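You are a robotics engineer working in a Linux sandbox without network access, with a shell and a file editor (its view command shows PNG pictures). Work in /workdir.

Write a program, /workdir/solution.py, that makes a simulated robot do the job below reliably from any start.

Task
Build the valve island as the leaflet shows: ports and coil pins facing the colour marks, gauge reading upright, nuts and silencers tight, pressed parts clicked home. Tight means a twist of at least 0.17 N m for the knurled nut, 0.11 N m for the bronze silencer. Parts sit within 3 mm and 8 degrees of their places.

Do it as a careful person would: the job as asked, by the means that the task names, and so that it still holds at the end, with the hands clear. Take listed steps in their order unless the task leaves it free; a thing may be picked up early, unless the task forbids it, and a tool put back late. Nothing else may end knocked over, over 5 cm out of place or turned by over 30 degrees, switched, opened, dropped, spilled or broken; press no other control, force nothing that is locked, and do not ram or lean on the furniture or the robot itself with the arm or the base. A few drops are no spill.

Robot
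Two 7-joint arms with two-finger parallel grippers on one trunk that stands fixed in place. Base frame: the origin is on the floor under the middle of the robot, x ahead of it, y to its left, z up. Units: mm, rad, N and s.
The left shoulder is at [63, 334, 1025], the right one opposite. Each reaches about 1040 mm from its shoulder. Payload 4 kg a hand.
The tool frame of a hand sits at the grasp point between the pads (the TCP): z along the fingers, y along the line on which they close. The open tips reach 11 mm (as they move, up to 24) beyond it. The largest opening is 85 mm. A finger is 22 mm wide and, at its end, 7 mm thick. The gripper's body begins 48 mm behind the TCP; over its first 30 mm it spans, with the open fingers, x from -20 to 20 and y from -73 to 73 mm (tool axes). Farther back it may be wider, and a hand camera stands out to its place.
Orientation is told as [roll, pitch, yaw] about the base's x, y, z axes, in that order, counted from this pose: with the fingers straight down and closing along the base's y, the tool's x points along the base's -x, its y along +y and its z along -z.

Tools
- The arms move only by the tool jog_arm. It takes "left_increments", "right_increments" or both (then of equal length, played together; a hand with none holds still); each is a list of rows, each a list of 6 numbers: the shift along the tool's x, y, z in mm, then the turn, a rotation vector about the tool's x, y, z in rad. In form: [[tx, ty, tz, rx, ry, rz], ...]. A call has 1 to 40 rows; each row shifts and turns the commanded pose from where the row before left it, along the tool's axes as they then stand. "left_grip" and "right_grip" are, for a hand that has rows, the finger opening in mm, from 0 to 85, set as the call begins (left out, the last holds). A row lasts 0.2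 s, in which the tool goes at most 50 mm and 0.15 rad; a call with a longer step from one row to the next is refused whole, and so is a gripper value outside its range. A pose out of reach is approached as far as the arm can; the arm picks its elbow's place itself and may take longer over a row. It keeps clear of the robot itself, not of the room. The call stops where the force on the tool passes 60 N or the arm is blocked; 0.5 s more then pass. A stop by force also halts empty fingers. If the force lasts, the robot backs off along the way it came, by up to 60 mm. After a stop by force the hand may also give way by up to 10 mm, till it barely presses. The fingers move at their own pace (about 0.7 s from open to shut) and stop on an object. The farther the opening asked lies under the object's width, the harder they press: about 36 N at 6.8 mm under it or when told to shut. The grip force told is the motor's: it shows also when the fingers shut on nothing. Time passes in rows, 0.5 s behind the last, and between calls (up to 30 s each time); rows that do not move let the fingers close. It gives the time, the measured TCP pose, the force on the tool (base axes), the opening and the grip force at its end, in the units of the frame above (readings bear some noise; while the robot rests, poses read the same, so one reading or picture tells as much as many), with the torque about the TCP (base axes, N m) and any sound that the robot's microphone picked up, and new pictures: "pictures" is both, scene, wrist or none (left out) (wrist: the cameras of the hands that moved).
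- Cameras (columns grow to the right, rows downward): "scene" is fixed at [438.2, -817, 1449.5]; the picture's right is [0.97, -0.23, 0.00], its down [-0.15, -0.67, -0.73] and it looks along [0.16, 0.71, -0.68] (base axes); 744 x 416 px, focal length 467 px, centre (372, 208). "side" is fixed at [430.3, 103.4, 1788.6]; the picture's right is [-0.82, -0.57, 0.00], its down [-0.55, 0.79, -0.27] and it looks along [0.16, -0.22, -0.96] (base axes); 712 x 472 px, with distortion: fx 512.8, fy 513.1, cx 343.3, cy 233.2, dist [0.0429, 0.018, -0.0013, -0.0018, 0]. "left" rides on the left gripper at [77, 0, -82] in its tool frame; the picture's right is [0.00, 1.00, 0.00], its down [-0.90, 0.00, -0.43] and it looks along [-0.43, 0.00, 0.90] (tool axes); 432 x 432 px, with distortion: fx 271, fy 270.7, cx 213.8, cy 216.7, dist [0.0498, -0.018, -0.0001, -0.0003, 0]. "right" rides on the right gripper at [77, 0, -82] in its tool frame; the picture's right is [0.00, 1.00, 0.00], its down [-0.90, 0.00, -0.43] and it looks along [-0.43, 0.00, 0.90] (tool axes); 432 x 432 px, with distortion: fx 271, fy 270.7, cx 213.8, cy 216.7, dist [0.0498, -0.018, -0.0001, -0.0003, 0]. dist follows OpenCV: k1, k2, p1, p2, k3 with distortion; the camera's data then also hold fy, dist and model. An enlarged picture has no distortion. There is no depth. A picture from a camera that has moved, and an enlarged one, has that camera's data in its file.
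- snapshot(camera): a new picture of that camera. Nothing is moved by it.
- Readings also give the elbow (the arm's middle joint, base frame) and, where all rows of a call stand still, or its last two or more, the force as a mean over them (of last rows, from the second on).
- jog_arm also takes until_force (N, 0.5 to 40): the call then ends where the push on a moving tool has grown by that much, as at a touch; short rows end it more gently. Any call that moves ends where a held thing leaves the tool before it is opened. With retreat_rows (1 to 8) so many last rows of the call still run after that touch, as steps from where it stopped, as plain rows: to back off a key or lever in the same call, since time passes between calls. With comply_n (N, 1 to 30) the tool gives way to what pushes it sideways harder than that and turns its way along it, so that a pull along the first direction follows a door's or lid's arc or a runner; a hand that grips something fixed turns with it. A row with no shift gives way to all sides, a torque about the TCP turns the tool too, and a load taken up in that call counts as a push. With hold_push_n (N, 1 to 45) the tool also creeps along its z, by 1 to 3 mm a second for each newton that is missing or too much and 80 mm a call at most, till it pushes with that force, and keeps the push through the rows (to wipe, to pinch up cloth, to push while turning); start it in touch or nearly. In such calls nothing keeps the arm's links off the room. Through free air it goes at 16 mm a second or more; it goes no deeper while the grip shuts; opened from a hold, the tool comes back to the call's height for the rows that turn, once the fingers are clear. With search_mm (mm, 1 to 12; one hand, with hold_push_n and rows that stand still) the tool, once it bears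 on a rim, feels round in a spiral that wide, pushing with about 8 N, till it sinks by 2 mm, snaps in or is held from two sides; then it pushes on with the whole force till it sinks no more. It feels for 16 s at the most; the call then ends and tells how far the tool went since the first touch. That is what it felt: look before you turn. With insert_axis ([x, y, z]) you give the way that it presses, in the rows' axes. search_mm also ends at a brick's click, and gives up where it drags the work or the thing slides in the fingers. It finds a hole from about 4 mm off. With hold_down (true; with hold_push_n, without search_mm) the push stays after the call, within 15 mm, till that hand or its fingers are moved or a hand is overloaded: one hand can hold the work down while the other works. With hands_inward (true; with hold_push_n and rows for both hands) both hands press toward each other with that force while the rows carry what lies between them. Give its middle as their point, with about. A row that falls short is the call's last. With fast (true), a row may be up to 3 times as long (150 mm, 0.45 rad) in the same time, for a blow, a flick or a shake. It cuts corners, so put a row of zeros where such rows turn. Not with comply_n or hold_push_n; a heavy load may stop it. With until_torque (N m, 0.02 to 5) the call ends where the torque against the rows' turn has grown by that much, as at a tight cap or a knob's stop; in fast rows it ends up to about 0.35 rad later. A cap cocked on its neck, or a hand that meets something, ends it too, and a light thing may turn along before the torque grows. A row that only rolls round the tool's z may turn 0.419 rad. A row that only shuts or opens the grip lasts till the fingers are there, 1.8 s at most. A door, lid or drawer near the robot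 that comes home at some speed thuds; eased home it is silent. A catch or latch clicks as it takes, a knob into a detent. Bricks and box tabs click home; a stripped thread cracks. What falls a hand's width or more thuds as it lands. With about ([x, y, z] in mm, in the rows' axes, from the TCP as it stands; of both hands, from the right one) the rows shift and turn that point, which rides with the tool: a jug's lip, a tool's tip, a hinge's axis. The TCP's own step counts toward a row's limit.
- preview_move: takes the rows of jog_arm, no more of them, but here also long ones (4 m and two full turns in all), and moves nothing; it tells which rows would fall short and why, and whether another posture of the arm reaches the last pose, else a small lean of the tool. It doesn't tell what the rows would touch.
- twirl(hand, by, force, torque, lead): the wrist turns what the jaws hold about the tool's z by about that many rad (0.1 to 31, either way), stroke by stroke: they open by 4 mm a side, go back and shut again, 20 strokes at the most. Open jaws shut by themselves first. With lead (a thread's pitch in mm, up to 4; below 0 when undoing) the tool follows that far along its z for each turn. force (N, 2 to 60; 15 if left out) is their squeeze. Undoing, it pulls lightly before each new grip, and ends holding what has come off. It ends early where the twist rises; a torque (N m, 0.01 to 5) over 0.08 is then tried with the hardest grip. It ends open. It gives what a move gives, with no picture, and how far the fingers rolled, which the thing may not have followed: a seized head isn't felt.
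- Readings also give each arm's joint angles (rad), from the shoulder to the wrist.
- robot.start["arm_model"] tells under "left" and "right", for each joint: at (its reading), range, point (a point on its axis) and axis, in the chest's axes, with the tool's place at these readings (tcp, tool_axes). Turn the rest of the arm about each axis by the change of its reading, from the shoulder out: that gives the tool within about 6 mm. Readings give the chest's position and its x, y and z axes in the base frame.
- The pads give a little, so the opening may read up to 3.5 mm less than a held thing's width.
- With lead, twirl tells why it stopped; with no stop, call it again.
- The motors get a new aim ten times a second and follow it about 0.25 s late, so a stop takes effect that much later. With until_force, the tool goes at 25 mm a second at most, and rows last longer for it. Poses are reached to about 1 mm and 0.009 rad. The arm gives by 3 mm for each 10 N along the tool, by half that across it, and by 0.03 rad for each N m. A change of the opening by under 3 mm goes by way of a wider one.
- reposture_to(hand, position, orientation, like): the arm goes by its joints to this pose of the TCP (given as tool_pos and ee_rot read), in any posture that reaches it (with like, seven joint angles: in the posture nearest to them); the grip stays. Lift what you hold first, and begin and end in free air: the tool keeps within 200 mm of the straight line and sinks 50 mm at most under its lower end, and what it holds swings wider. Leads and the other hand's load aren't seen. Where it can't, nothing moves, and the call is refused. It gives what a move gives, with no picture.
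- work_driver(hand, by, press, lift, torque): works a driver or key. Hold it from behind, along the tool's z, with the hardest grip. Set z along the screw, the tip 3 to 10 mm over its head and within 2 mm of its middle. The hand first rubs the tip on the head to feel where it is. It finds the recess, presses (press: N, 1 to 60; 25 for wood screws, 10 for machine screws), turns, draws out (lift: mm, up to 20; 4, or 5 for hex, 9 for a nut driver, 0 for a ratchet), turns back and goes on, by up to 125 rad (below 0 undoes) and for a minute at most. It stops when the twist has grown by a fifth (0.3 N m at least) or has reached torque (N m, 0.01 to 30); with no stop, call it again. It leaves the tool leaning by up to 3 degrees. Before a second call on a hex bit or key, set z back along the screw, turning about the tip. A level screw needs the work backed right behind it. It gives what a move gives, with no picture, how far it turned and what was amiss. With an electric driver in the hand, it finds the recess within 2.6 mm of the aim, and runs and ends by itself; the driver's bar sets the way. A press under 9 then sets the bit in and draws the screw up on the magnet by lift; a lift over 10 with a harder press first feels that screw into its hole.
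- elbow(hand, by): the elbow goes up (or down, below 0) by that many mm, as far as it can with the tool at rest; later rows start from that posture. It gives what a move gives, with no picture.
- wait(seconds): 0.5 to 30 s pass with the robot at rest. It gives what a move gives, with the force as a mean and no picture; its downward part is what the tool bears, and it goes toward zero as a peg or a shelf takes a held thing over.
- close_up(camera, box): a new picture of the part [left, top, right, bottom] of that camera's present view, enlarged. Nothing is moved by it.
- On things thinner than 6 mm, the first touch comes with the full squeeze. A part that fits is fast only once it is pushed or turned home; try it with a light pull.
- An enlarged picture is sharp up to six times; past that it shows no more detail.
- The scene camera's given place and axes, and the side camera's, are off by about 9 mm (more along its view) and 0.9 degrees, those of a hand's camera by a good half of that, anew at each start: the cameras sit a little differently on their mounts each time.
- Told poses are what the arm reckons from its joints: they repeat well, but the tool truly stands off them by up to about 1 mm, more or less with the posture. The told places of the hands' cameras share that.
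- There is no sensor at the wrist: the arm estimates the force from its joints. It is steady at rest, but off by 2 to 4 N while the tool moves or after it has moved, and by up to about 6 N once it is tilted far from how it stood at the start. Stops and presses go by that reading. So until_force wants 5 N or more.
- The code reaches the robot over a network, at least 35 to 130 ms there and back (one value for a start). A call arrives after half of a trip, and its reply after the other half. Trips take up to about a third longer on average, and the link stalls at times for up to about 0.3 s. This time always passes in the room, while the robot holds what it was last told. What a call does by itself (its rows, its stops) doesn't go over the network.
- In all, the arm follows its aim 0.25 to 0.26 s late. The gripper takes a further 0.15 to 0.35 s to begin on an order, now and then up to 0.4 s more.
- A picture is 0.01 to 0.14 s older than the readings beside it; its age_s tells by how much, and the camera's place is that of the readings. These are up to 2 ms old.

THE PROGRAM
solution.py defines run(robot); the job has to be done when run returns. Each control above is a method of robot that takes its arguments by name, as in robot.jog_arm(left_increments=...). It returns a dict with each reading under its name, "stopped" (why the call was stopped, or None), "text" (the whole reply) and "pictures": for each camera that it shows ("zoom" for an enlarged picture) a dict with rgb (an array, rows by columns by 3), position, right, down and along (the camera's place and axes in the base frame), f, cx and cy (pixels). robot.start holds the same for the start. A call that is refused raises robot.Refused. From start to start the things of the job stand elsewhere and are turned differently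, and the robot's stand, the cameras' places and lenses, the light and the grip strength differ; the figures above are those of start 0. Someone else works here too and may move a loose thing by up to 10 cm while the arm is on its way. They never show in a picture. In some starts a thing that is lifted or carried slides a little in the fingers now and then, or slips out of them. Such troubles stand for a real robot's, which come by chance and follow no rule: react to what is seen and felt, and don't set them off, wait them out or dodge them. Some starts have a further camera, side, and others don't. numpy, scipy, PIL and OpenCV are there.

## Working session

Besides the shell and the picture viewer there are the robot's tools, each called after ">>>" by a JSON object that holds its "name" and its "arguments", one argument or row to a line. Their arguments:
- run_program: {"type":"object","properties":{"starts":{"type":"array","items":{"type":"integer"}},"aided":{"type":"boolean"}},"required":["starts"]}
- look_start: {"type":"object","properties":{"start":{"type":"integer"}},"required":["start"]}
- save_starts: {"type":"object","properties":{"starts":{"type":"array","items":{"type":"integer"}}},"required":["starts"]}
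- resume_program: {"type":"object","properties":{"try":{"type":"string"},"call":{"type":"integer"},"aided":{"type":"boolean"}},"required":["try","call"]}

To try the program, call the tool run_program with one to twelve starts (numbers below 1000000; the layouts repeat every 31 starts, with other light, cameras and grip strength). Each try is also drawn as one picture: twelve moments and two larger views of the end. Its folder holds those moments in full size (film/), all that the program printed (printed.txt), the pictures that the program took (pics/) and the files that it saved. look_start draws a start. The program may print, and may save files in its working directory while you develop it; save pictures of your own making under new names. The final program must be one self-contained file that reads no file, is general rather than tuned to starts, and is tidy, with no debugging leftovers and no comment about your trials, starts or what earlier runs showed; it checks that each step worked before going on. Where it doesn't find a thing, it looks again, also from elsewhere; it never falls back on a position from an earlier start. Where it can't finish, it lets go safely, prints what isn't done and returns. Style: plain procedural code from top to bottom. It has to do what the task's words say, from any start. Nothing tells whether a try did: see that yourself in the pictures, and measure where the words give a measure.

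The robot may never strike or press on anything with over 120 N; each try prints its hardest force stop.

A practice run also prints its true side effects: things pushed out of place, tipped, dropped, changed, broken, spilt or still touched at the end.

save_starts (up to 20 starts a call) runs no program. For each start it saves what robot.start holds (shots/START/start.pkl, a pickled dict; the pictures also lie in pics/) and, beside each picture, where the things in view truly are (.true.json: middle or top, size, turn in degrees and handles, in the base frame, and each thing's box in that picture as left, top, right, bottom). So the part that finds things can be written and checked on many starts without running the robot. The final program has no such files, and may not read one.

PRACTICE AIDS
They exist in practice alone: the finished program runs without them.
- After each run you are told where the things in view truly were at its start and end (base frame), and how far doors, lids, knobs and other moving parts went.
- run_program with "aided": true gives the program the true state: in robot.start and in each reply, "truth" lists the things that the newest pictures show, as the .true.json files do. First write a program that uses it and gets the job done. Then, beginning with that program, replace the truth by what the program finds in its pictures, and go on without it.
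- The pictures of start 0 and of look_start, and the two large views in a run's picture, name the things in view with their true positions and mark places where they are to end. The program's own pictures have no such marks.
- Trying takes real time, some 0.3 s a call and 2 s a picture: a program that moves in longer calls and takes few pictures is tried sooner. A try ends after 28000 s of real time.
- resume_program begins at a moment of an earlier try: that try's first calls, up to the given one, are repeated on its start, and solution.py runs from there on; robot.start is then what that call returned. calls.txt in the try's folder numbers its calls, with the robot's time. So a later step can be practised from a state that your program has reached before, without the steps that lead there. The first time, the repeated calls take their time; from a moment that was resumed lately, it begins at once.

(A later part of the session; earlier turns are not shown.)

>>> {"name": "run_program", "arguments": {
  "starts": [496004,496010,496016,496022,496023,496024,496025,496026,496027,496028,496029,496030]
}}

```text
start 496004: the program ran to its end; ended at 1137 s after 633 calls; force stops 0; side effects: none; picture: runs/065_start496004/film.png
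truly, at the start (base frame, mm): solenoid coil middle [902.0, 262.0, 755.0], turned 163.0 degrees; solenoid coil middle [507.0, 272.0, 755.0], turned 100.0 degrees; solenoid coil middle [581.0, -261.0, 755.0], turned -106.0 degrees; solenoid coil middle [721.0, 222.0, 755.0], turned -140.0 degrees; red valve middle [555.0, 72.0, 775.0], turned 48.0 degrees; knurled nut middle [596.0, -85.0, 747.0], turned 9.0 degrees; yellow valve middle [566.0, 182.0, 775.0], turned 59.0 degrees; knurled nut middle [493.0, -332.0, 747.0], turned -75.0 degrees; green valve middle [609.0, 361.0, 775.0], turned 78.0 degrees; knurled nut middle [861.0, -426.0, 747.0], turned -63.0 degrees; blue valve middle [649.0, 63.0, 775.0], turned 3.0 degrees; knurled nut middle [737.0, -488.0, 747.0], turned -98.0 degrees; blanking plate middle [651.0, -454.0, 748.0], turned 172.0 degrees; bronze silencer middle [564.0, -394.0, 762.0], turned -65.0 degrees; bronze silencer middle [710.0, -239.0, 762.0], turned -110.0 degrees; air coupling middle [530.0, -92.0, 766.0], turned 17.0 degrees
truly, at the end (base frame, mm): solenoid coil middle [719.0, -30.0, 819.0], turned -90.0 degrees; solenoid coil middle [720.0, 78.0, 819.0], turned -90.0 degrees; solenoid coil middle [720.0, 24.0, 819.0], turned -90.0 degrees; solenoid coil middle [720.0, 132.0, 819.0], turned -91.0 degrees; red valve middle [714.0, 132.0, 811.0], turned -90.0 degrees; knurled nut middle [726.0, 132.0, 842.0], turned 64.0 degrees; yellow valve middle [714.0, 78.0, 811.0], turned -90.0 degrees; knurled nut middle [726.0, 78.0, 842.0], turned -91.0 degrees; green valve middle [714.0, 24.0, 811.0], turned -90.0 degrees; knurled nut middle [726.0, -30.0, 842.0], turned -17.0 degrees; blue valve middle [714.0, -30.0, 811.0], turned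 -90.0 degrees; knurled nut middle [726.0, 24.0, 842.0], turned -89.0 degrees; blanking plate middle [718.0, -84.0, 784.0], turned 90.0 degrees; bronze silencer middle [744.0, -138.0, 790.0], turned -65.0 degrees; bronze silencer middle [692.0, -138.0, 790.0], turned -130.0 degrees; air coupling middle [688.0, -196.0, 790.0], turned -13.0 degrees
The valve island is built.

start 496010: the program ran to its end; ended at 1095 s after 602 calls; force stops 0; side effects: none; picture: runs/065_start496010/film.png
truly, at the start (base frame, mm): solenoid coil middle [512.0, -144.0, 755.0], turned -29.0 degrees; solenoid coil middle [457.0, 229.0, 755.0], turned -121.0 degrees; solenoid coil middle [510.0, 13.0, 755.0], turned -95.0 degrees; solenoid coil middle [560.0, -363.0, 755.0], turned -14.0 degrees; red valve middle [581.0, 230.0, 775.0], turned 96.0 degrees; knurled nut middle [565.0, 151.0, 747.0], turned 136.0 degrees; yellow valve middle [801.0, 329.0, 775.0], turned 120.0 degrees; knurled nut middle [600.0, -168.0, 747.0], turned -67.0 degrees; green valve middle [545.0, -65.0, 775.0], turned 49.0 degrees; knurled nut middle [490.0, -457.0, 747.0], turned -81.0 degrees; blue valve middle [826.0, 167.0, 775.0], turned 119.0 degrees; knurled nut middle [791.0, -367.0, 747.0], turned 25.0 degrees; blanking plate middle [496.0, -211.0, 748.0], turned -64.0 degrees; bronze silencer middle [455.0, -165.0, 762.0], turned -136.0 degrees; bronze silencer middle [499.0, -285.0, 762.0], turned -116.0 degrees; air coupling middle [568.0, -231.0, 766.0], turned 76.0 degrees
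truly, at the end (base frame, mm): solenoid coil middle [670.0, 28.0, 819.0], turned -90.0 degrees; solenoid coil middle [669.0, 83.0, 819.0], turned -90.0 degrees; solenoid coil middle [670.0, -80.0, 819.0], turned -90.0 degrees; solenoid coil middle [670.0, -26.0, 819.0], turned -91.0 degrees; red valve middle [664.0, 82.0, 811.0], turned -90.0 degrees; knurled nut middle [676.0, 82.0, 842.0], turned 163.0 degrees; yellow valve middle [664.0, 28.0, 811.0], turned -90.0 degrees; knurled nut middle [676.0, -80.0, 842.0], turned -39.0 degrees; green valve middle [664.0, -26.0, 811.0], turned -90.0 degrees; knurled nut middle [676.0, 28.0, 842.0], turned -83.0 degrees; blue valve middle [664.0, -80.0, 811.0], turned -90.0 degrees; knurled nut middle [676.0, -26.0, 842.0], turned 55.0 degrees; blanking plate middle [668.0, -134.0, 784.0], turned -90.0 degrees; bronze silencer middle [694.0, -188.0, 790.0], turned -146.0 degrees; bronze silencer middle [642.0, -188.0, 790.0], turned -106.0 degrees; air coupling middle [639.0, -246.0, 790.0], turned 66.0 degrees
The valve island is built.

start 496016: the program ran to its end; ended at 1137 s after 645 calls; force stops 0; side effects: none; picture: runs/065_start496016/film.png
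truly, at the start (base frame, mm): solenoid coil middle [614.0, 298.0, 755.0], turned 147.0 degrees; solenoid coil middle [490.0, 248.0, 755.0], turned -54.0 degrees; solenoid coil middle [568.0, -86.0, 755.0], turned 135.0 degrees; solenoid coil middle [553.0, 215.0, 755.0], turned 176.0 degrees; red valve middle [685.0, 493.0, 775.0], turned 164.0 degrees; knurled nut middle [531.0, -287.0, 747.0], turned -154.0 degrees; yellow valve middle [624.0, 369.0, 775.0], turned -125.0 degrees; knurled nut middle [557.0, 2.0, 747.0], turned -62.0 degrees; green valve middle [489.0, 437.0, 775.0], turned -46.0 degrees; knurled nut middle [528.0, -407.0, 747.0], turned -4.0 degrees; blue valve middle [719.0, 297.0, 775.0], turned 132.0 degrees; knurled nut middle [670.0, -431.0, 747.0], turned -163.0 degrees; blanking plate middle [480.0, -341.0, 748.0], turned -103.0 degrees; bronze silencer middle [622.0, -221.0, 750.0], turned 180.0 degrees; bronze silencer middle [505.0, -28.0, 762.0], turned -92.0 degrees; air coupling middle [501.0, -221.0, 766.0], turned 54.0 degrees
truly, at the end (base frame, mm): solenoid coil middle [669.0, 128.0, 819.0], turned -90.0 degrees; solenoid coil middle [670.0, 74.0, 819.0], turned -90.0 degrees; solenoid coil middle [669.0, 20.0, 819.0], turned -91.0 degrees; solenoid coil middle [669.0, 182.0, 819.0], turned -90.0 degrees; red valve middle [664.0, 182.0, 811.0], turned -90.0 degrees; knurled nut middle [676.0, 20.0, 842.0], turned -172.0 degrees; yellow valve middle [664.0, 128.0, 811.0], turned -90.0 degrees; knurled nut middle [676.0, 182.0, 842.0], turned -29.0 degrees; green valve middle [664.0, 74.0, 811.0], turned -90.0 degrees; knurled nut middle [676.0, 128.0, 842.0], turned 8.0 degrees; blue valve middle [664.0, 20.0, 811.0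], turned -90.0 degrees; knurled nut middle [676.0, 74.0, 842.0], turned -151.0 degrees; blanking plate middle [668.0, -34.0, 784.0], turned -90.0 degrees; bronze silencer middle [642.0, -88.0, 790.0], turned -109.0 degrees; bronze silencer middle [694.0, -88.0, 790.0], turned -143.0 degrees; air coupling middle [639.0, -145.0, 790.0], turned 43.0 degrees
The valve island is built.

start 496022: the program ran to its end; ended at 1115 s after 661 calls; force stops 0; side effects: none; picture: runs/065_start496022/film.png
truly, at the start (base frame, mm): solenoid coil middle [535.0, -187.0, 755.0], turned 90.0 degrees; solenoid coil middle [622.0, 252.0, 755.0], turned 93.0 degrees; solenoid coil middle [498.0, 211.0, 755.0], turned -43.0 degrees; solenoid coil middle [467.0, -36.0, 755.0], turned -68.0 degrees; red valve middle [705.0, 306.0, 775.0], turned -66.0 degrees; knurled nut middle [735.0, -25.0, 747.0], turned -1.0 degrees; yellow valve middle [469.0, 111.0, 775.0], turned -151.0 degrees; knurled nut middle [784.0, -281.0, 747.0], turned 102.0 degrees; green valve middle [705.0, 200.0, 775.0], turned 152.0 degrees; knurled nut middle [550.0, -415.0, 747.0], turned 154.0 degrees; blue valve middle [575.0, 10.0, 775.0], turned -96.0 degrees; knurled nut middle [591.0, -202.0, 747.0], turned -170.0 degrees; blanking plate middle [468.0, -102.0, 748.0], turned -44.0 degrees; bronze silencer middle [473.0, -387.0, 762.0], turned 125.0 degrees; bronze silencer middle [702.0, -323.0, 762.0], turned -19.0 degrees; air coupling middle [561.0, -52.0, 766.0], turned 70.0 degrees
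truly, at the end (base frame, mm): solenoid coil middle [670.0, -25.0, 819.0], turned -90.0 degrees; solenoid coil middle [669.0, -80.0, 819.0], turned -91.0 degrees; solenoid coil middle [670.0, 28.0, 819.0], turned -90.0 degrees; solenoid coil middle [669.0, 82.0, 819.0], turned -91.0 degrees; red valve middle [664.0, 82.0, 811.0], turned -90.0 degrees; knurled nut middle [676.0, 82.0, 842.0], turned 44.0 degrees; yellow valve middle [664.0, 28.0, 811.0], turned -90.0 degrees; knurled nut middle [676.0, -26.0, 842.0], turned 137.0 degrees; green valve middle [664.0, -26.0, 811.0], turned -90.0 degrees; knurled nut middle [676.0, -80.0, 842.0], turned 166.0 degrees; blue valve middle [664.0, -80.0, 811.0], turned -90.0 degrees; knurled nut middle [676.0, 28.0, 842.0], turned -156.0 degrees; blanking plate middle [668.0, -134.0, 784.0], turned -90.0 degrees; bronze silencer middle [694.0, -188.0, 790.0], turned 144.0 degrees; bronze silencer middle [642.0, -188.0, 790.0], turned -28.0 degrees; air coupling middle [639.0, -245.0, 790.0], turned 50.0 degrees
Not done: a yellow valve was not seen to sit right.

start 496023: the program ran to its end; ended at 1082 s after 601 calls; force stops 0; side effects: none; picture: runs/065_start496023/film.png
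truly, at the start (base frame, mm): solenoid coil middle [584.0, 65.0, 755.0], turned 78.0 degrees; solenoid coil middle [581.0, 167.0, 755.0], turned 137.0 degrees; solenoid coil middle [741.0, -4.0, 755.0], turned 90.0 degrees; solenoid coil middle [467.0, -384.0, 755.0], turned -34.0 degrees; red valve middle [498.0, 175.0, 775.0], turned 86.0 degrees; knurled nut middle [560.0, -341.0, 747.0], turned -31.0 degrees; yellow valve middle [687.0, 269.0, 775.0], turned -67.0 degrees; knurled nut middle [537.0, -243.0, 747.0], turned -159.0 degrees; green valve middle [808.0, 192.0, 775.0], turned 117.0 degrees; knurled nut middle [577.0, -540.0, 747.0], turned 40.0 degrees; blue valve middle [595.0, 315.0, 775.0], turned 65.0 degrees; knurled nut middle [484.0, 32.0, 747.0], turned 45.0 degrees; blanking plate middle [538.0, -427.0, 748.0], turned 131.0 degrees; bronze silencer middle [714.0, -509.0, 762.0], turned -28.0 degrees; bronze silencer middle [449.0, -439.0, 762.0], turned 146.0 degrees; air coupling middle [500.0, -185.0, 766.0], turned -78.0 degrees
truly, at the end (base frame, mm): solenoid coil middle [670.0, -80.0, 819.0], turned -90.0 degrees; solenoid coil middle [670.0, 82.0, 819.0], turned -90.0 degrees; solenoid coil middle [670.0, -25.0, 819.0], turned -90.0 degrees; solenoid coil middle [669.0, 29.0, 819.0], turned -90.0 degrees; red valve middle [664.0, 82.0, 811.0], turned -90.0 degrees; knurled nut middle [676.0, -80.0, 842.0], turned -22.0 degrees; yellow valve middle [664.0, 28.0, 811.0], turned -90.0 degrees; knurled nut middle [676.0, -26.0, 842.0], turned -179.0 degrees; green valve middle [664.0, -26.0, 811.0], turned -90.0 degrees; knurled nut middle [676.0, 28.0, 842.0], turned 50.0 degrees; blue valve middle [664.0, -80.0, 811.0], turned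 -90.0 degrees; knurled nut middle [676.0, 82.0, 842.0], turned 83.0 degrees; blanking plate middle [668.0, -134.0, 784.0], turned 90.0 degrees; bronze silencer middle [694.0, -188.0, 790.0], turned 22.0 degrees; bronze silencer middle [642.0, -188.0, 790.0], turned 175.0 degrees; air coupling middle [639.0, -245.0, 791.0], turned -110.0 degrees
The valve island is built.

start 496024: the program ran to its end; ended at 961 s after 564 calls; force stops 0; side effects: none; picture: runs/065_start496024/film.png
truly, at the start (base frame, mm): solenoid coil middle [832.0, 233.0, 755.0], turned -95.0 degrees; solenoid coil middle [543.0, -77.0, 755.0], turned 1.0 degrees; solenoid coil middle [582.0, -188.0, 755.0], turned 127.0 degrees; solenoid coil middle [507.0, 196.0, 755.0], turned -151.0 degrees; red valve middle [560.0, 66.0, 775.0], turned -112.0 degrees; knurled nut middle [591.0, -368.0, 747.0], turned 33.0 degrees; yellow valve middle [717.0, 244.0, 775.0], turned 166.0 degrees; knurled nut middle [775.0, -286.0, 747.0], turned 80.0 degrees; green valve middle [616.0, 208.0, 775.0], turned 176.0 degrees; knurled nut middle [544.0, -17.0, 747.0], turned 9.0 degrees; blue valve middle [699.0, 336.0, 775.0], turned -30.0 degrees; knurled nut middle [895.0, -369.0, 747.0], turned -156.0 degrees; blanking plate middle [554.0, -291.0, 748.0], turned 19.0 degrees; bronze silencer middle [843.0, -482.0, 762.0], turned -86.0 degrees; bronze silencer middle [699.0, -514.0, 762.0], turned 177.0 degrees; air coupling middle [643.0, -113.0, 766.0], turned -129.0 degrees
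truly, at the end (base frame, mm): solenoid coil middle [719.0, -27.0, 819.0], turned -90.0 degrees; solenoid coil middle [720.0, 28.0, 819.0], turned -91.0 degrees; solenoid coil middle [719.0, -79.0, 819.0], turned -90.0 degrees; solenoid coil middle [720.0, 83.0, 819.0], turned -90.0 degrees; red valve middle [714.0, 82.0, 811.0], turned -90.0 degrees; knurled nut middle [726.0, 28.0, 842.0], turned 23.0 degrees; yellow valve middle [714.0, 28.0, 811.0], turned -90.0 degrees; knurled nut middle [726.0, -80.0, 842.0], turned 132.0 degrees; green valve middle [714.0, -26.0, 811.0], turned -90.0 degrees; knurled nut middle [726.0, 82.0, 842.0], turned 60.0 degrees; blue valve middle [714.0, -80.0, 811.0], turned -90.0 degrees; knurled nut middle [726.0, -26.0, 842.0], turned -108.0 degrees; blanking plate middle [718.0, -134.0, 784.0], turned -90.0 degrees; bronze silencer middle [692.0, -188.0, 790.0], turned -6.0 degrees; bronze silencer middle [744.0, -188.0, 790.0], turned -143.0 degrees; air coupling middle [689.0, -245.0, 790.0], turned -98.0 degrees
The valve island is built.

start 496025: the program ran to its end; ended at 1138 s after 612 calls; force stops 0; side effects: none; picture: runs/065_start496025/film.png
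truly, at the start (base frame, mm): solenoid coil middle [445.0, 89.0, 755.0], turned -116.0 degrees; solenoid coil middle [459.0, -122.0, 755.0], turned -51.0 degrees; solenoid coil middle [608.0, 315.0, 755.0], turned -34.0 degrees; solenoid coil middle [522.0, 3.0, 755.0], turned 96.0 degrees; red valve middle [426.0, 263.0, 775.0], turned 50.0 degrees; knurled nut middle [419.0, -367.0, 747.0], turned 62.0 degrees; yellow valve middle [577.0, 230.0, 775.0], turned 95.0 degrees; knurled nut middle [520.0, -163.0, 747.0], turned 6.0 degrees; green valve middle [733.0, 204.0, 775.0], turned -103.0 degrees; knurled nut middle [766.0, -410.0, 747.0], turned 145.0 degrees; blue valve middle [794.0, 294.0, 775.0], turned 164.0 degrees; knurled nut middle [391.0, -250.0, 747.0], turned -66.0 degrees; blanking plate middle [538.0, -284.0, 748.0], turned -16.0 degrees; bronze silencer middle [503.0, -207.0, 762.0], turned 84.0 degrees; bronze silencer middle [724.0, -355.0, 762.0], turned 155.0 degrees; air coupling middle [744.0, -307.0, 766.0], turned 58.0 degrees
truly, at the end (base frame, mm): solenoid coil middle [620.0, 132.0, 819.0], turned -90.0 degrees; solenoid coil middle [620.0, 79.0, 819.0], turned -90.0 degrees; solenoid coil middle [620.0, 25.0, 819.0], turned -90.0 degrees; solenoid coil middle [620.0, -29.0, 819.0], turned -91.0 degrees; red valve middle [614.0, 132.0, 811.0], turned -90.0 degrees; knurled nut middle [626.0, 78.0, 842.0], turned 58.0 degrees; yellow valve middle [614.0, 78.0, 811.0], turned -90.0 degrees; knurled nut middle [626.0, 132.0, 842.0], turned 30.0 degrees; green valve middle [614.0, 24.0, 811.0], turned -89.0 degrees; knurled nut middle [626.0, -30.0, 842.0], turned -157.0 degrees; blue valve middle [614.0, -30.0, 811.0], turned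 -90.0 degrees; knurled nut middle [626.0, 24.0, 842.0], turned -91.0 degrees; blanking plate middle [618.0, -84.0, 784.0], turned 90.0 degrees; bronze silencer middle [644.0, -138.0, 790.0], turned 104.0 degrees; bronze silencer middle [592.0, -138.0, 790.0], turned -135.0 degrees; air coupling middle [588.0, -196.0, 791.0], turned 78.0 degrees
The valve island is built.

start 496026: the program ran to its end; ended at 1102 s after 615 calls; force stops 0; side effects: none; picture: runs/065_start496026/film.png
truly, at the start (base frame, mm): solenoid coil middle [518.0, 163.0, 755.0], turned 98.0 degrees; solenoid coil middle [447.0, -12.0, 755.0], turned 154.0 degrees; solenoid coil middle [455.0, 113.0, 755.0], turned -100.0 degrees; solenoid coil middle [439.0, -274.0, 755.0], turned 159.0 degrees; red valve middle [661.0, 171.0, 775.0], turned 124.0 degrees; knurled nut middle [574.0, -376.0, 747.0], turned -48.0 degrees; yellow valve middle [809.0, 167.0, 775.0], turned -34.0 degrees; knurled nut middle [543.0, -67.0, 747.0], turned 42.0 degrees; green valve middle [554.0, 37.0, 775.0], turned 55.0 degrees; knurled nut middle [553.0, -216.0, 747.0], turned -155.0 degrees; blue valve middle [579.0, 263.0, 775.0], turned 64.0 degrees; knurled nut middle [617.0, -587.0, 747.0], turned -81.0 degrees; blanking plate middle [823.0, -518.0, 748.0], turned 38.0 degrees; bronze silencer middle [794.0, -442.0, 762.0], turned -178.0 degrees; bronze silencer middle [471.0, -394.0, 762.0], turned 5.0 degrees; air coupling middle [520.0, -348.0, 766.0], turned -155.0 degrees
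truly, at the end (base frame, mm): solenoid coil middle [670.0, -130.0, 819.0], turned -93.0 degrees; solenoid coil middle [669.0, 32.0, 819.0], turned -90.0 degrees; solenoid coil middle [669.0, -22.0, 819.0], turned -89.0 degrees; solenoid coil middle [669.0, -76.0, 819.0], turned -90.0 degrees; red valve middle [664.0, 32.0, 811.0], turned -90.0 degrees; knurled nut middle [676.0, -130.0, 842.0], turned -52.0 degrees; yellow valve middle [664.0, -22.0, 811.0], turned -90.0 degrees; knurled nut middle [676.0, 32.0, 842.0], turned 71.0 degrees; green valve middle [664.0, -76.0, 811.0], turned -90.0 degrees; knurled nut middle [676.0, -76.0, 842.0], turned 172.0 degrees; blue valve middle [664.0, -130.0, 811.0], turned -90.0 degrees; knurled nut middle [676.0, -22.0, 842.0], turned -57.0 degrees; blanking plate middle [668.0, -184.0, 784.0], turned 90.0 degrees; bronze silencer middle [642.0, -238.0, 790.0], turned -109.0 degrees; bronze silencer middle [694.0, -238.0, 790.0], turned 17.0 degrees; air coupling middle [638.0, -296.0, 790.0], turned -165.0 degrees
The valve island is built.

start 496027: the program ran to its end; ended at 1170 s after 672 calls; force stops 0; side effects: none; picture: runs/065_start496027/film.png
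truly, at the start (base frame, mm): solenoid coil middle [496.0, -12.0, 755.0], turned 12.0 degrees; solenoid coil middle [742.0, 330.0, 755.0], turned -76.0 degrees; solenoid coil middle [521.0, 60.0, 755.0], turned -59.0 degrees; solenoid coil middle [586.0, -221.0, 755.0], turned -71.0 degrees; red valve middle [662.0, 399.0, 775.0], turned -6.0 degrees; knurled nut middle [566.0, -7.0, 747.0], turned -131.0 degrees; yellow valve middle [591.0, 429.0, 775.0], turned -150.0 degrees; knurled nut middle [643.0, -79.0, 747.0], turned -76.0 degrees; green valve middle [524.0, 283.0, 775.0], turned -56.0 degrees; knurled nut middle [546.0, -360.0, 747.0], turned -24.0 degrees; blue valve middle [552.0, 188.0, 775.0], turned -50.0 degrees; knurled nut middle [609.0, -306.0, 747.0], turned -84.0 degrees; blanking plate middle [699.0, -393.0, 748.0], turned 173.0 degrees; bronze silencer middle [787.0, -119.0, 762.0], turned -99.0 degrees; bronze silencer middle [504.0, -250.0, 762.0], turned -43.0 degrees; air coupling middle [716.0, -220.0, 766.0], turned -126.0 degrees
truly, at the end (base frame, mm): solenoid coil middle [720.0, 74.0, 819.0], turned -91.0 degrees; solenoid coil middle [719.0, 182.0, 819.0], turned -90.0 degrees; solenoid coil middle [719.0, 128.0, 819.0], turned -91.0 degrees; solenoid coil middle [719.0, 20.0, 819.0], turned -90.0 degrees; red valve middle [714.0, 182.0, 811.0], turned -90.0 degrees; knurled nut middle [726.0, 182.0, 842.0], turned -100.0 degrees; yellow valve middle [714.0, 128.0, 811.0], turned -90.0 degrees; knurled nut middle [726.0, 128.0, 842.0], turned -105.0 degrees; green valve middle [714.0, 74.0, 811.0], turned -90.0 degrees; knurled nut middle [726.0, 74.0, 842.0], turned -31.0 degrees; blue valve middle [714.0, 20.0, 811.0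], turned -90.0 degrees; knurled nut middle [726.0, 20.0, 842.0], turned -95.0 degrees; blanking plate middle [718.0, -34.0, 784.0], turned 90.0 degrees; bronze silencer middle [692.0, -88.0, 790.0], turned -39.0 degrees; bronze silencer middle [744.0, -88.0, 790.0], turned -63.0 degrees; air coupling middle [688.0, -145.0, 790.0], turned -117.0 degrees
The valve island is built.

start 496028: the program ran to its end; ended at 1163 s after 698 calls; force stops 0; side effects: none; picture: runs/065_start496028/film.png
truly, at the start (base frame, mm): solenoid coil middle [486.0, 22.0, 755.0], turned 70.0 degrees; solenoid coil middle [517.0, 198.0, 755.0], turned -40.0 degrees; solenoid coil middle [703.0, 291.0, 755.0], turned 88.0 degrees; solenoid coil middle [606.0, 8.0, 755.0], turned -17.0 degrees; red valve middle [527.0, 371.0, 775.0], turned -149.0 degrees; knurled nut middle [636.0, -110.0, 747.0], turned -139.0 degrees; yellow valve middle [796.0, 318.0, 775.0], turned -38.0 degrees; knurled nut middle [659.0, -195.0, 747.0], turned 54.0 degrees; green valve middle [644.0, 424.0, 775.0], turned 8.0 degrees; knurled nut middle [697.0, -431.0, 747.0], turned -158.0 degrees; blue valve middle [632.0, 227.0, 775.0], turned 138.0 degrees; knurled nut middle [857.0, -246.0, 747.0], turned 124.0 degrees; blanking plate middle [604.0, -311.0, 748.0], turned -143.0 degrees; bronze silencer middle [781.0, -382.0, 762.0], turned 81.0 degrees; bronze silencer middle [483.0, -94.0, 762.0], turned -159.0 degrees; air coupling middle [584.0, -205.0, 766.0], turned -136.0 degrees
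truly, at the end (base frame, mm): solenoid coil middle [720.0, 182.0, 819.0], turned -90.0 degrees; solenoid coil middle [719.0, 129.0, 819.0], turned -90.0 degrees; solenoid coil middle [719.0, 20.0, 819.0], turned -90.0 degrees; solenoid coil middle [719.0, 74.0, 819.0], turned -91.0 degrees; red valve middle [714.0, 182.0, 811.0], turned -90.0 degrees; knurled nut middle [726.0, 182.0, 842.0], turned -140.0 degrees; yellow valve middle [714.0, 128.0, 811.0], turned -90.0 degrees; knurled nut middle [726.0, 74.0, 842.0], turned 59.0 degrees; green valve middle [714.0, 74.0, 811.0], turned -90.0 degrees; knurled nut middle [726.0, 20.0, 842.0], turned -150.0 degrees; blue valve middle [714.0, 20.0, 811.0], turned -90.0 degrees; knurled nut middle [726.0, 128.0, 842.0], turned 132.0 degrees; blanking plate middle [718.0, -34.0, 784.0], turned 90.0 degrees; bronze silencer middle [692.0, -88.0, 790.0], turned 136.0 degrees; bronze silencer middle [744.0, -88.0, 790.0], turned 171.0 degrees; air coupling middle [689.0, -145.0, 790.0], turned -137.0 degrees
The valve island is built.

start 496029: the program ran to its end; ended at 1065 s after 695 calls; force stops 0; side effects: none; picture: runs/065_start496029/film.png
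truly, at the start (base frame, mm): solenoid coil middle [521.0, 83.0, 755.0], turned -151.0 degrees; solenoid coil middle [561.0, 142.0, 755.0], turned -94.0 degrees; solenoid coil middle [500.0, 154.0, 755.0], turned -77.0 degrees; solenoid coil middle [617.0, 170.0, 755.0], turned -75.0 degrees; red valve middle [517.0, 371.0, 775.0], turned 117.0 degrees; knurled nut middle [617.0, -246.0, 747.0], turned 86.0 degrees; yellow valve middle [705.0, 394.0, 775.0], turned -62.0 degrees; knurled nut middle [546.0, 273.0, 747.0], turned 167.0 degrees; green valve middle [760.0, 486.0, 775.0], turned 110.0 degrees; knurled nut middle [609.0, 113.0, 747.0], turned 176.0 degrees; blue valve middle [733.0, 306.0, 775.0], turned 80.0 degrees; knurled nut middle [632.0, -92.0, 747.0], turned 176.0 degrees; blanking plate middle [547.0, -13.0, 748.0], turned 24.0 degrees; bronze silencer middle [535.0, -222.0, 762.0], turned 109.0 degrees; bronze silencer middle [748.0, -356.0, 762.0], turned -92.0 degrees; air coupling middle [570.0, 70.0, 766.0], turned 165.0 degrees
truly, at the end (base frame, mm): solenoid coil middle [521.0, 83.0, 755.0], turned -151.0 degrees; solenoid coil middle [561.0, 142.0, 755.0], turned -94.0 degrees; solenoid coil middle [500.0, 154.0, 755.0], turned -77.0 degrees; solenoid coil middle [617.0, 170.0, 755.0], turned -75.0 degrees; red valve middle [714.0, 178.0, 811.0], turned -90.0 degrees; knurled nut middle [617.0, -246.0, 747.0], turned 86.0 degrees; yellow valve middle [705.0, 394.0, 775.0], turned -62.0 degrees; knurled nut middle [546.0, 273.0, 747.0], turned 167.0 degrees; green valve middle [760.0, 486.0, 775.0], turned 110.0 degrees; knurled nut middle [609.0, 113.0, 747.0], turned 176.0 degrees; blue valve middle [733.0, 306.0, 775.0],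 turned 80.0 degrees; knurled nut middle [632.0, -92.0, 747.0], turned 176.0 degrees; blanking plate middle [547.0, -13.0, 748.0], turned 24.0 degrees; bronze silencer middle [535.0, -222.0, 762.0], turned 109.0 degrees; bronze silencer middle [748.0, -356.0, 762.0], turned -92.0 degrees; air coupling middle [570.0, 70.0, 766.0], turned 165.0 degrees
Not done: the red valve could not be fitted; still to be fitted: red valve, yellow valve, green valve, blue valve, plate, coil, coil, coil, coil, nut, nut, nut, nut, silencer, silencer, gauge, coupling.

start 496030: the program ran to its end; ended at 1095 s after 630 calls; force stops 0; side effects: none; picture: runs/065_start496030/film.png
truly, at the start (base frame, mm): solenoid coil middle [702.0, 224.0, 755.0], turned 91.0 degrees; solenoid coil middle [581.0, 169.0, 755.0], turned -168.0 degrees; solenoid coil middle [597.0, -64.0, 755.0], turned -25.0 degrees; solenoid coil middle [531.0, -120.0, 755.0], turned -30.0 degrees; red valve middle [518.0, 52.0, 775.0], turned -5.0 degrees; knurled nut middle [597.0, 5.0, 747.0], turned -98.0 degrees; yellow valve middle [479.0, 226.0, 775.0], turned 38.0 degrees; knurled nut middle [586.0, 83.0, 747.0], turned -27.0 degrees; green valve middle [626.0, 253.0, 775.0], turned -108.0 degrees; knurled nut middle [795.0, -248.0, 747.0], turned -63.0 degrees; blue valve middle [747.0, 316.0, 775.0], turned -73.0 degrees; knurled nut middle [484.0, -39.0, 747.0], turned 101.0 degrees; blanking plate middle [482.0, -349.0, 748.0], turned 118.0 degrees; bronze silencer middle [567.0, -382.0, 762.0], turned -132.0 degrees; bronze silencer middle [500.0, -297.0, 762.0], turned -109.0 degrees; air coupling middle [539.0, -217.0, 766.0], turned 84.0 degrees
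truly, at the end (base frame, mm): solenoid coil middle [670.0, 24.0, 819.0], turned -90.0 degrees; solenoid coil middle [670.0, 132.0, 819.0], turned -90.0 degrees; solenoid coil middle [670.0, -30.0, 819.0], turned -91.0 degrees; solenoid coil middle [669.0, 78.0, 819.0], turned -91.0 degrees; red valve middle [664.0, 132.0, 811.0], turned -90.0 degrees; knurled nut middle [676.0, -30.0, 842.0], turned -58.0 degrees; yellow valve middle [664.0, 78.0, 811.0], turned -90.0 degrees; knurled nut middle [676.0, 78.0, 842.0], turned -41.0 degrees; green valve middle [664.0, 24.0, 811.0], turned -90.0 degrees; knurled nut middle [676.0, 24.0, 842.0], turned -48.0 degrees; blue valve middle [664.0, -30.0, 811.0], turned -90.0 degrees; knurled nut middle [676.0, 132.0, 842.0], turned 130.0 degrees; blanking plate middle [668.0, -84.0, 784.0], turned 90.0 degrees; bronze silencer middle [694.0, -138.0, 790.0], turned -102.0 degrees; bronze silencer middle [642.0, -138.0, 790.0], turned -90.0 degrees; air coupling middle [639.0, -196.0, 790.0], turned 76.0 degrees
The valve island is built.
```

```bash
cd /workdir; python3 dev/cp.py 065_start496029 0 260 125 | tail -62 | cut -c1-60 | paste - - ; cp pics/m.png pics/a.png; grep -n "def sits_right" -A32 src/*.py | cut -d- -f3-
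```

```text
6 30.1 [628. -28. 999.] -20/26 1.0	8 32.5 [682.  41. 867.] -20/27 1.0
10 35.1 [701. 155. 846.] -65/30 1.0	12 37.4 [667. 113. 930.] -35/35 1.0
14 40.0 [644. 135. 865.] -20/50 1.0	16 43.0 [668. 107. 847.] 25/40 1.0
18 45.3 [681. 193. 868.] -5/27 1.0	20 47.5 [713. 149. 942.] -0/25 1.0
22 49.6 [473. 151. 941.] 0/25 1.0	24 51.8 [473. 421. 942.] 0/26 1.0
26 53.9 [714. 419. 942.] -0/25 1.0	29 59.7 [684. 106. 868.] 20/27 1.0
31 62.6 [701.  -6. 846.] 65/30 1.0	33 64.8 [667.  36. 930.] 35/35 1.0
35 67.1 [644.  14. 863.] 20/50 1.0	37 70.2 [667.  43. 847.] -25/40 1.0
39 72.4 [682. -43. 869.] 5/27 1.0	41 74.4 [712. -90. 942.] -0/25 1.0
43 76.5 [472. -90. 943.] 0/25 1.0	45 78.6 [ 473. -360.  942.] 0/25 1.0
47 80.6 [ 712. -360.  942.] 0/26 1.0	51 115.7 [527. 391. 854.] -124/20 1.0
52 116.2 [527. 392. 854.] -124/20 2.0	55 120.5 [518. 372. 851.] -153/10 2.5
59 133.1 [694. 179. 832.] 0/10 1.3	88 171.2 [678. 189. 865.] -15/30 2.3
91 174.0 [676. 178. 886.] 0/30 1.0	92 177.4 [676. 178. 885.] 0/30 2.1
95 183.4 [711. 178. 886.] -0/19 2.5	99 191.2 [691. 179. 832.] -0/20 1.3
128 228.7 [679. 189. 865.] -15/30 2.3	131 231.2 [676. 178. 885.] -0/30 1.0
132 234.4 [676. 178. 885.] -0/30 2.0	135 241.0 [711. 178. 888.] -0/19 2.6
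139 248.6 [691. 179. 831.] -0/20 1.3	169 287.4 [679. 189. 864.] -15/30 2.3
172 290.0 [676. 178. 886.] 0/30 1.0	173 293.1 [676. 178. 886.] 0/30 2.1
176 300.1 [711. 179. 887.] -0/20 2.6	180 307.7 [690. 178. 831.] 0/20 1.3
208 345.9 [679. 188. 864.] -15/30 2.3	211 348.5 [676. 178. 885.] 1/30 1.0
212 351.6 [676. 178. 885.] 1/30 2.0	215 358.2 [710. 177. 886.] 0/20 2.6
219 365.8 [691. 179. 832.] -0/20 1.3	247 402.4 [679. 188. 864.] -15/30 2.3
250 405.2 [676. 178. 886.] -0/30 1.0	251 408.4 [676. 178. 885.] -0/30 2.1
254 415.5 [710. 178. 886.] 0/20 2.6	258 423.2 [690. 179. 832.] -0/19 1.3
src/80_handling.py:398:def sits_right(picture, kind, goal, own=None):
    """A part's pose near its goal, or None if it isn't there; and whether that is close enough."""
    middle = apply(goal, middle_of(kind))
    spin = 0 if kind in ROUND else 5
    pose, edges, _ = fit_edges(picture, SOLIDS[kind], goal, picture["fingers"] + screens_near(middle, own),
                               shift(*middle), [2, 2, 1, 1, 1, spin], (3.0, 2.0, 1.0))
    pose = read_needle(picture, pose) if kind == "gauge" else pose
    error = untwist(inv(goal) @ pose)
    note("sits", kind, edges, error[:3], np.degrees(error[3:]))
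    return (pose, norm(error[:3]) < 3 and np.degrees(norm(error[3:])) < 6) if edges > 0.35 else (None, False)


def fit_load(place, opening):
    """Fits the held part at its place, lets go and looks at it. Tells whether it is on the island."""
    hand, kind = world["load"]["hand"], world["load"]["kind"]
    goal = lead_in(place)
    if goal is None:
        return False
    if kind in THREADS:
        start_thread(hand, goal)
        fast = screw_home(hand, THREADS[kind], goal) >= THREADS[kind]["twist"]
    elif kind == "coil":
        fast = False
        ease_off(hand, world["load"]["free force"])
        let_go(hand, opening, 50)
    else:
        press_home(goal, opening)
        fast = world["clicked"]
    hand = working_hand()
    picture = look_at(hand, apply(goal, middle_of(kind)), heading_of(tool_pose(hand)), 180, 55)
    pose, right = sits_right(picture, kind, goal)
    if pose is None and not fast:
        return False
```

View /workdir/pics/a.png

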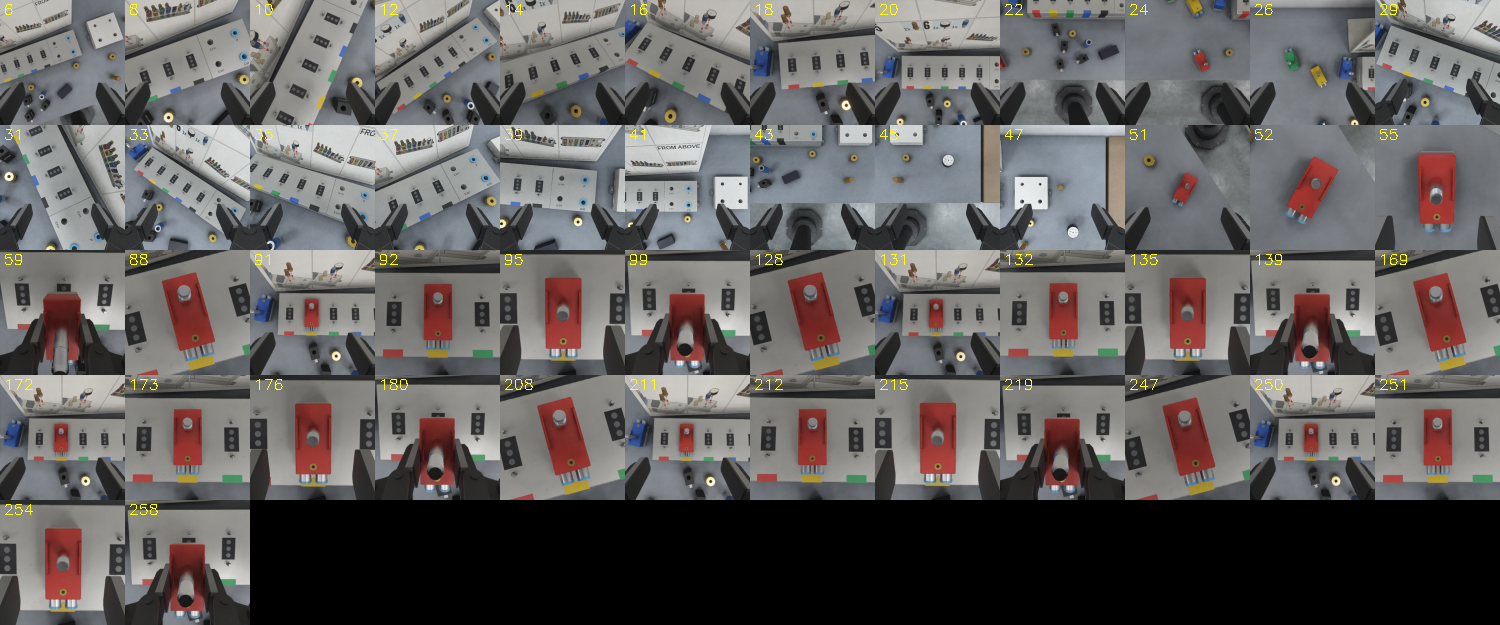

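```bash
cd /workdir && cat src/45_manifold.py; grep -n "def get_bearings" -B32 -A40 src/*.py | cut -d- -f3-; grep -n "STATION\|MARK\|DOTS" src/20_models.py
```

```text
# ---------------------------------------------------------------- the manifold, and the cameras' true mounts

def manifold_paint(points):
    """The colours of the manifold's top at points of its frame."""
    x, y = points[..., 0], points[..., 1]
    paint = np.empty(points.shape, np.float32)
    paint[:] = 100, 104, 110
    paint[(abs(x) < 52) & (y < 135) & (y > -251)] = 140, 140, 136
    marks = [(175, 55, 50), (190, 155, 45), (45, 130, 70), (55, 85, 165), (45, 45, 45)]
    for station, mark in zip(STATIONS, marks):
        paint[(abs(x) < 15) & (abs(y - station) < 9)] = 40
        paint[(abs(x + 48) < 4.5) & (abs(y - station) < 12)] = mark
        for dot in (-9, 0, 9):
            paint[np.hypot(x - dot, y - station) < 3] = 88
    for port in (GAUGE_PORT, AIR_PORT):
        paint[abs(np.hypot(x - port[0], y - port[1]) - 7) < 2] = 75, 145, 195
    return paint


def spot_manifold(picture):
    """The manifold's rough pose in a picture from above, and how well it fits."""
    middle = on_level(picture, picture["centre"], BENCH_HEIGHT + MANIFOLD_HEIGHT)
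    pattern = cv2.blur(manifold_paint(grid(60, 204, 3) + [0, -58, 0]), (2, 2))
    image = cv2.blur(picture["rgb"].astype(np.float32), (3, 3))
    found = []
    for heading in range(-60, 61, 2):
        frame = shift(*middle) @ turn("z", heading)
        score, offset = best_match(sample(image, project(picture, apply(frame, grid(300, 330, 3)))), pattern)
        found.append((score, frame @ shift(3 * offset[0], 3 * offset[1] + 58)))
    return max(found, key=lambda item: item[0])


def spot_gaskets(picture, manifold, reach):
    """The stations whose gaskets show, each with the pixel of its middle."""
    pattern = cv2.GaussianBlur(manifold_paint(grid(18, 13, 0.25))[..., 1], (0, 0), 1.5)
    grey = picture["rgb"].mean(2).astype(np.float32)
    seen = []
    for station in STATIONS:
        frame = manifold @ shift(y=station)
        patch = sample(grey, project(picture, apply(frame, grid(18 + reach, 13 + reach, 0.25))))
        score, offset = best_match(patch, pattern)
        if score > (0.8 if reach > 5 else 0.92):
            seen.append((station, project(picture, apply(frame, np.r_[offset * 0.25, 0]))))
    return seen


def solve_mount(pictures, manifold):
    """The camera's error on its mount, the manifold's pose and the misfit that is left, in mm."""
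    def poses(values):
        return twist(values[:6]), manifold @ shift(*values[6:9]) @ turn("z", values[9])

    def misfits(values, sightings):
        error, pose = poses(values)
        result = [values[:6] / [60, 60, 60, 0.1, 0.1, 0.1], values[8:9]]
        for picture, station, pixel in sightings:
            point = apply(pose, [0, station, 0])
            scale = norm(point - picture["told"][:3, 3]) / picture["f"]
            result.append((project({**picture, "camera": picture["told"] @ error}, point) - pixel) * scale)
        return np.concatenate(result)

    values = np.zeros(10)
    for reach in (22, 8, 2):
        error, pose = poses(values)
        sightings = [(picture, *seen) for picture in pictures
                     for seen in spot_gaskets({**picture, "camera": picture["told"] @ error}, pose, reach)]
        if len(sightings) < 8:
            return error, pose, np.inf
        solution = least_squares(misfits, values, args=(sightings,), loss="soft_l1", f_scale=0.5, x_scale="jac")
        values = solution.x
    return (*poses(values), float(np.std(solution.fun[7:])))
            world["mount error"][hand] = error
            return pose
    raise RuntimeError(f"the {hand} hand's camera could not make out the manifold")


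def survey_views(hand, variant=0):
    """Pictures of the hand's half of the bench. Each variant looks from other places."""
    make_room_for(hand)
    dx, dy, heading = ((0, 0, 0), (45, -75, 0), (-10, 60, -30))[variant % 3]
    pictures = []
    for x, y in ((30, 120), (-210, 120), (-210, 390), (30, 390)):
        point = apply(world["manifold"][hand], [x + dx, (y + dy) * SIDE[hand] - 40, -MANIFOLD_HEIGHT])
        views = [viewpoint(point, 310, heading * SIDE[hand], lean) for lean in (CAMERA_LEAN, 33, 40)]
        view = next((view for view in views if np.isfinite(strain(hand, view, 0))), views[0])
        if "terrain" in world:
            travel(hand, view, 85)
        else:
            move(hand, view, grip=85)
        pictures.append(photograph(hand))
    return pictures


def read_survey(pictures):
    """Takes stock of the standing parts first, and looks for lying ones while any are lacking."""
    for picture in pictures:
        take_stock(picture, thorough=False)
    for picture in pictures:
        if any(len(parts_of(kind)) < COUNT[kind] for kind in SOLIDS):
            take_stock(picture)
    map_terrain()


src/70_looking.py:141:def get_bearings():
    """Finds the manifold, the leaflet and the loose parts."""
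    for hand in HANDS:
        park(hand)
    manifold, pictures = find_manifold(), []
    for hand in HANDS:
        manifold = world["manifold"][hand] = calibrate(hand, manifold)
        pictures += survey_views(hand)
    world["bench"] = twist(np.mean([untwist(pose) for pose in world["manifold"].values()], 0))
    world["leaflet"] = find_leaflet(pictures)
    read_survey(pictures)
    for kind in SOLIDS:
        if world["searches"] < 2 and len(parts_of(kind)) < COUNT[kind]:
            search_bench(kind)


def search_bench(kind):
    """Looks the bench over anew, from other places than before, till all parts of a kind are known."""
    world["searches"] += 1
    map_terrain()
    for hand in sorted(HANDS, key=lambda hand: -error_to(hand, rest_pose(hand))[0]):
        if len(parts_of(kind)) < COUNT[kind]:
            read_survey(survey_views(hand, world["searches"]))


def look_at(hand, point, heading, distance=200.0, radius=None, own=None):
    """Brings the camera to where it has a clear view of a point, and takes a picture."""
    make_room_for(hand)
    map_terrain()
    choices = [(turned, lean, farther) for turned in range(-180, 180, 15) for lean in (10, 20, 30, 40, 50)
               for farther in (0, 50, 100)]
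    views = np.array([viewpoint(point, distance + farther, heading + turned, lean)
                      for turned, lean, farther in choices])
    costs = np.array([abs(turned) / 25 + abs(lean - 27) / 12 + farther / 40 for turned, lean, farther in choices])
    costs += 0.5 * strain(hand, views, 0) + 3 * crowding(shift(z=-15) @ views, 85)
    screens = screens_near(point, own)
    targets = point + np.array([[9, 9, 3], [9, -9, 3], [-9, 9, 3], [-9, -9, 3]])
    plans = [{"cost": cost + 2 * hidden(targets, (view @ CAMERA_MOUNT)[:3, 3], screens).sum(), "hand": hand,
              "course": [view]} for view, cost in zip(views, costs) if np.isfinite(cost)]
    for plan in easiest(plans, 8):
        if can_reach(hand, plan["course"]):
6:STATIONS = (108.0, 54.0, 0.0, -54.0, -108.0)
65:                    [box(-15, 15, station - 9, station + 9, -1, 0) for station in STATIONS])
76:STEPS = ([(colour + " valve", (0, y, 0)) for colour, y in zip(VALVE_COLOURS, STATIONS)]
77:         + [("plate", (0, STATIONS[4], 0))]
78:         + [("coil", (8, y, 28)) for y in STATIONS[:4]]
79:         + [("nut", (8, y, 58)) for y in STATIONS[:4]]
97:LANDMARKS = ([box(-15, 15, y - 9, y + 9, 0, 0.1) for y in STATIONS]
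98:             + [drum(3, 3, 0.1, 0.2, at=shift(x, y)) for x in (-9, 0, 9) for y in STATIONS]
```

```bash
cd /workdir && cat src/40_pictures.py; cat dev/off.py
```

```text
# ---------------------------------------------------------------- pictures

FAINT_EDGE = 0.6        # a step in tone that counts as half an edge


def tones(rgb):
    """The picture smoothed and evenly exposed, with its dark tones spread."""
    return np.sqrt(cv2.GaussianBlur(np.float32(rgb * (120 / max(np.median(rgb), 1))), (0, 0), 0.7))


def photograph(hand, point=None, radius=0.0):
    """A picture from a hand's camera: its whole view, or enlarged round a point."""
    lens = world["lens"][hand]
    size = lens["rgb"].shape[0]
    frame = [0, 0, size, size]
    if point is not None:
        x, y, z = apply(inv(tool_pose(hand) @ CAMERA_MOUNT @ world["mount error"][hand]), point)
        half = np.clip(lens["f"] * radius / z, size / 12, size / 2)
        u, v = np.clip([lens["cx"] + lens["f"] * x / z, lens["cy"] + lens["f"] * y / z], half, size - half)
        frame = [int(u - half), int(v - half), int(u - half) + int(2 * half), int(v - half) + int(2 * half)]
    shot = command("close_up", camera=hand, box=frame)["pictures"]["zoom"]
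    told = shift(*shot["position"])
    told[:3, :3] = np.c_[shot["right"], shot["down"], shot["along"]]
    return {"rgb": shot["rgb"], "f": shot["f"], "centre": np.array([shot["cx"], shot["cy"]]) - 0.5,
            "zoom": shot["f"] / lens["f"], "tones": tones(shot["rgb"]),
            "told": told, "camera": told @ world["mount error"][hand],
            "tool": tool_pose(hand), "fingers": placed(finger_solids(reading(hand, "width")), tool_pose(hand))}


def project(picture, points):
    local = (np.asarray(points, float) - picture["camera"][:3, 3]) @ picture["camera"][:3, :3]
    return picture["centre"] + picture["f"] * local[..., :2] / np.maximum(local[..., 2:], 1.0)


def on_level(picture, pixels, z):
    """Where the rays through pixels meet a level plane."""
    flat = (np.asarray(pixels, float) - picture["centre"]) / picture["f"]
    rays = np.concatenate([flat, np.ones_like(flat[..., :1])], -1) @ picture["camera"][:3, :3].T
    eye = picture["camera"][:3, 3]
    return eye + rays * (z - eye[2]) / rays[..., 2:]


def sample(image, pixels):
    pixels = pixels.astype(np.float32)
    return cv2.remap(image, pixels[..., 0], pixels[..., 1], cv2.INTER_LINEAR)


def grid(half_x, half_y, step):
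    """Points of the plane z = 0, with x along the rows and y along the columns."""
    x, y = np.meshgrid(np.arange(-half_x, half_x + step / 2, step),
                       np.arange(-half_y, half_y + step / 2, step), indexing="ij")
    return np.dstack([x, y, np.zeros_like(x)])


def best_match(image, pattern):
    """How well the pattern fits at best, and how many rows and columns off the middle it does."""
    scores = np.nan_to_num(cv2.matchTemplate(image, pattern, cv2.TM_CCOEFF_NORMED))
    inner = scores[1:-1, 1:-1]
    i, j = np.add(np.unravel_index(inner.argmax(), inner.shape), 1)
    offset = []
    for (a, b, c), index, size in ((scores[i - 1:i + 2, j], i, scores.shape[0]),
                                   (scores[i, j - 1:j + 2], j, scores.shape[1])):
        offset.append(index - (size - 1) / 2 + np.clip((c - a) / (4 * b - 2 * a - 2 * c + 1e-9), -1, 1))
    return float(scores[i, j]), np.array(offset)
import sys,pickle,glob,json,time;sys.path.insert(0,'/workdir/dev')
from lib import *
import lib
from mont import mont
np.set_printoptions(suppress=True,precision=2,linewidth=200)
def load(run):
    run=glob.glob(f'/workdir/runs/{run}')[0]
    L=pickle.load(open(run+'/log.pkl','rb'))
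    for l in L: l['rgb']=cv2.imdecode(l['rgb'],1);l['tones']=tones(l['rgb']);l.setdefault('zoom',l['f']/271);l.setdefault('fingers',None);l['fingers']=l['fingers'] or placed(finger_solids(l['opening']),l['tool'])
    world.clear();world.update(pickle.load(open(run+'/world.pkl','rb')))
    return L
def truth(s):
    th={}
    for f in glob.glob(f'/workdir/shots/{s}/pics/*.true.json'):
        for t in json.load(open(f))['things']: th[(t['name'],tuple(t['centre']))]=t
    return list(th.values())
def tri(*o):
    A=np.zeros((3,3));b=np.zeros(3)
    for p,u,v in o:
        C=p['camera'];d=unit(C[:3,:3]@np.r_[(np.array([u,v])-p['centre'])/p['f'],1]);M=np.eye(3)-np.outer(d,d);A+=M;b+=M@C[:3,3]
    return np.linalg.solve(A,b)

def draw(p,items,scale=1,im=None):
    im=cv2.resize(p['rgb'],None,fx=scale,fy=scale,interpolation=cv2.INTER_CUBIC)
    for sol,P in items:
        for u,v in (project(p,outline(p,sol,P,[])[0])+.5)*scale-.5: cv2.circle(im,(int(round(u*8)),int(round(v*8))),3,(255,0,255),-1,cv2.LINE_AA,3)
    return im
NAMES={'solenoid coil':'coil','knurled nut':'nut','blanking plate':'plate','bronze silencer':'silencer','air coupling':'coupling'}
def tpose(t):
    k=NAMES.get(t['name'],t['name'])
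    return k,shift(t['centre'][0],t['centre'][1],t['foot_top_z'][0])@turn('z',t['yaw']+90)@shift(4 if 'valve' in k else 7 if k=='coil' else 0)
```

```bash
cd /workdir && sed -n 62,112p src/70_looking.py; ls runs | wc -l; ls runs | sed 's/_.*//' | uniq -c | awk '$1>=5{printf "%s(%s) ",$2,$1}'; nproc
```

```text
        park(hand)


def least_contortion(hand, poses):
    """The cost of the easier way through the poses, and whether that is by way of the arm's rest."""
    direct = contortion(hand, reading(hand, "joint angles"), poses)
    return (direct, False) if direct < 1.5 else min((direct, False), (contortion(hand, REST_JOINTS, poses) + 1.5, True))


def easiest(plans, count):
    """The best few of some plans once the arm's contortion along their courses is counted in."""
    ranked = []
    for plan in sorted(plans, key=lambda plan: plan["cost"]):
        if sum(other["cost"] <= plan["cost"] for other in ranked) < count:
            ranked.append({**plan, "cost": plan["cost"] + least_contortion(plan["hand"], plan["course"])[0]})
    return sorted(ranked, key=lambda plan: plan["cost"])[:count]


def can_reach(hand, poses):
    """Whether the empty hand can go through the poses, if need be from its rest."""
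    if least_contortion(hand, poses)[1]:
        park(hand)
    return in_reach(hand, poses) or (park(hand) and in_reach(hand, poses))


def find_manifold():
    """The manifold's rough pose, looked for from one place after another."""
    for hand, x, y in (("left", 660, -40), ("right", 660, -40), ("left", 560, 100), ("right", 560, -150)):
        make_room_for(hand)
        move(hand, viewpoint([x, y, BENCH_HEIGHT + MANIFOLD_HEIGHT], 330, -20 * SIDE[hand]), grip=85)
        score, pose = spot_manifold(photograph(hand))
        if score > 0.4:
            return pose
    raise RuntimeError("the manifold was not found")


def calibrate(hand, manifold):
    """Finds how the hand's camera sits on its mount. Gives the manifold's pose as this arm reckons it."""
    make_room_for(hand)
    side, pictures = SIDE[hand], []
    for farther in (0, 30):
        for y, distance, heading, lean in ((-50, 200, -20, 27), (40, 180, -65, 30), (0, 270, -35, 35),
                                           (30, 220, -20, 50), (50, 190, 25, 40), (110, 200, -5, 27)):
            move(hand, viewpoint(apply(manifold, [0, y * side, 0]), distance + farther, heading * side, lean), grip=85)
            pictures.append(photograph(hand))
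        error, pose, misfit = solve_mount(pictures, manifold)
        if misfit < 0.7:
            world["mount error"][hand] = error
            return pose
    raise RuntimeError(f"the {hand} hand's camera could not make out the manifold")

235
007(6) 013(6) 014(6) 016(10) 019(10) 021(12) 028(12) 029(12) 034(12) 036(12) 037(5) 050(12) 054(12) 058(12) 059(12) 063(12) 064(12) 065(12) 2
```

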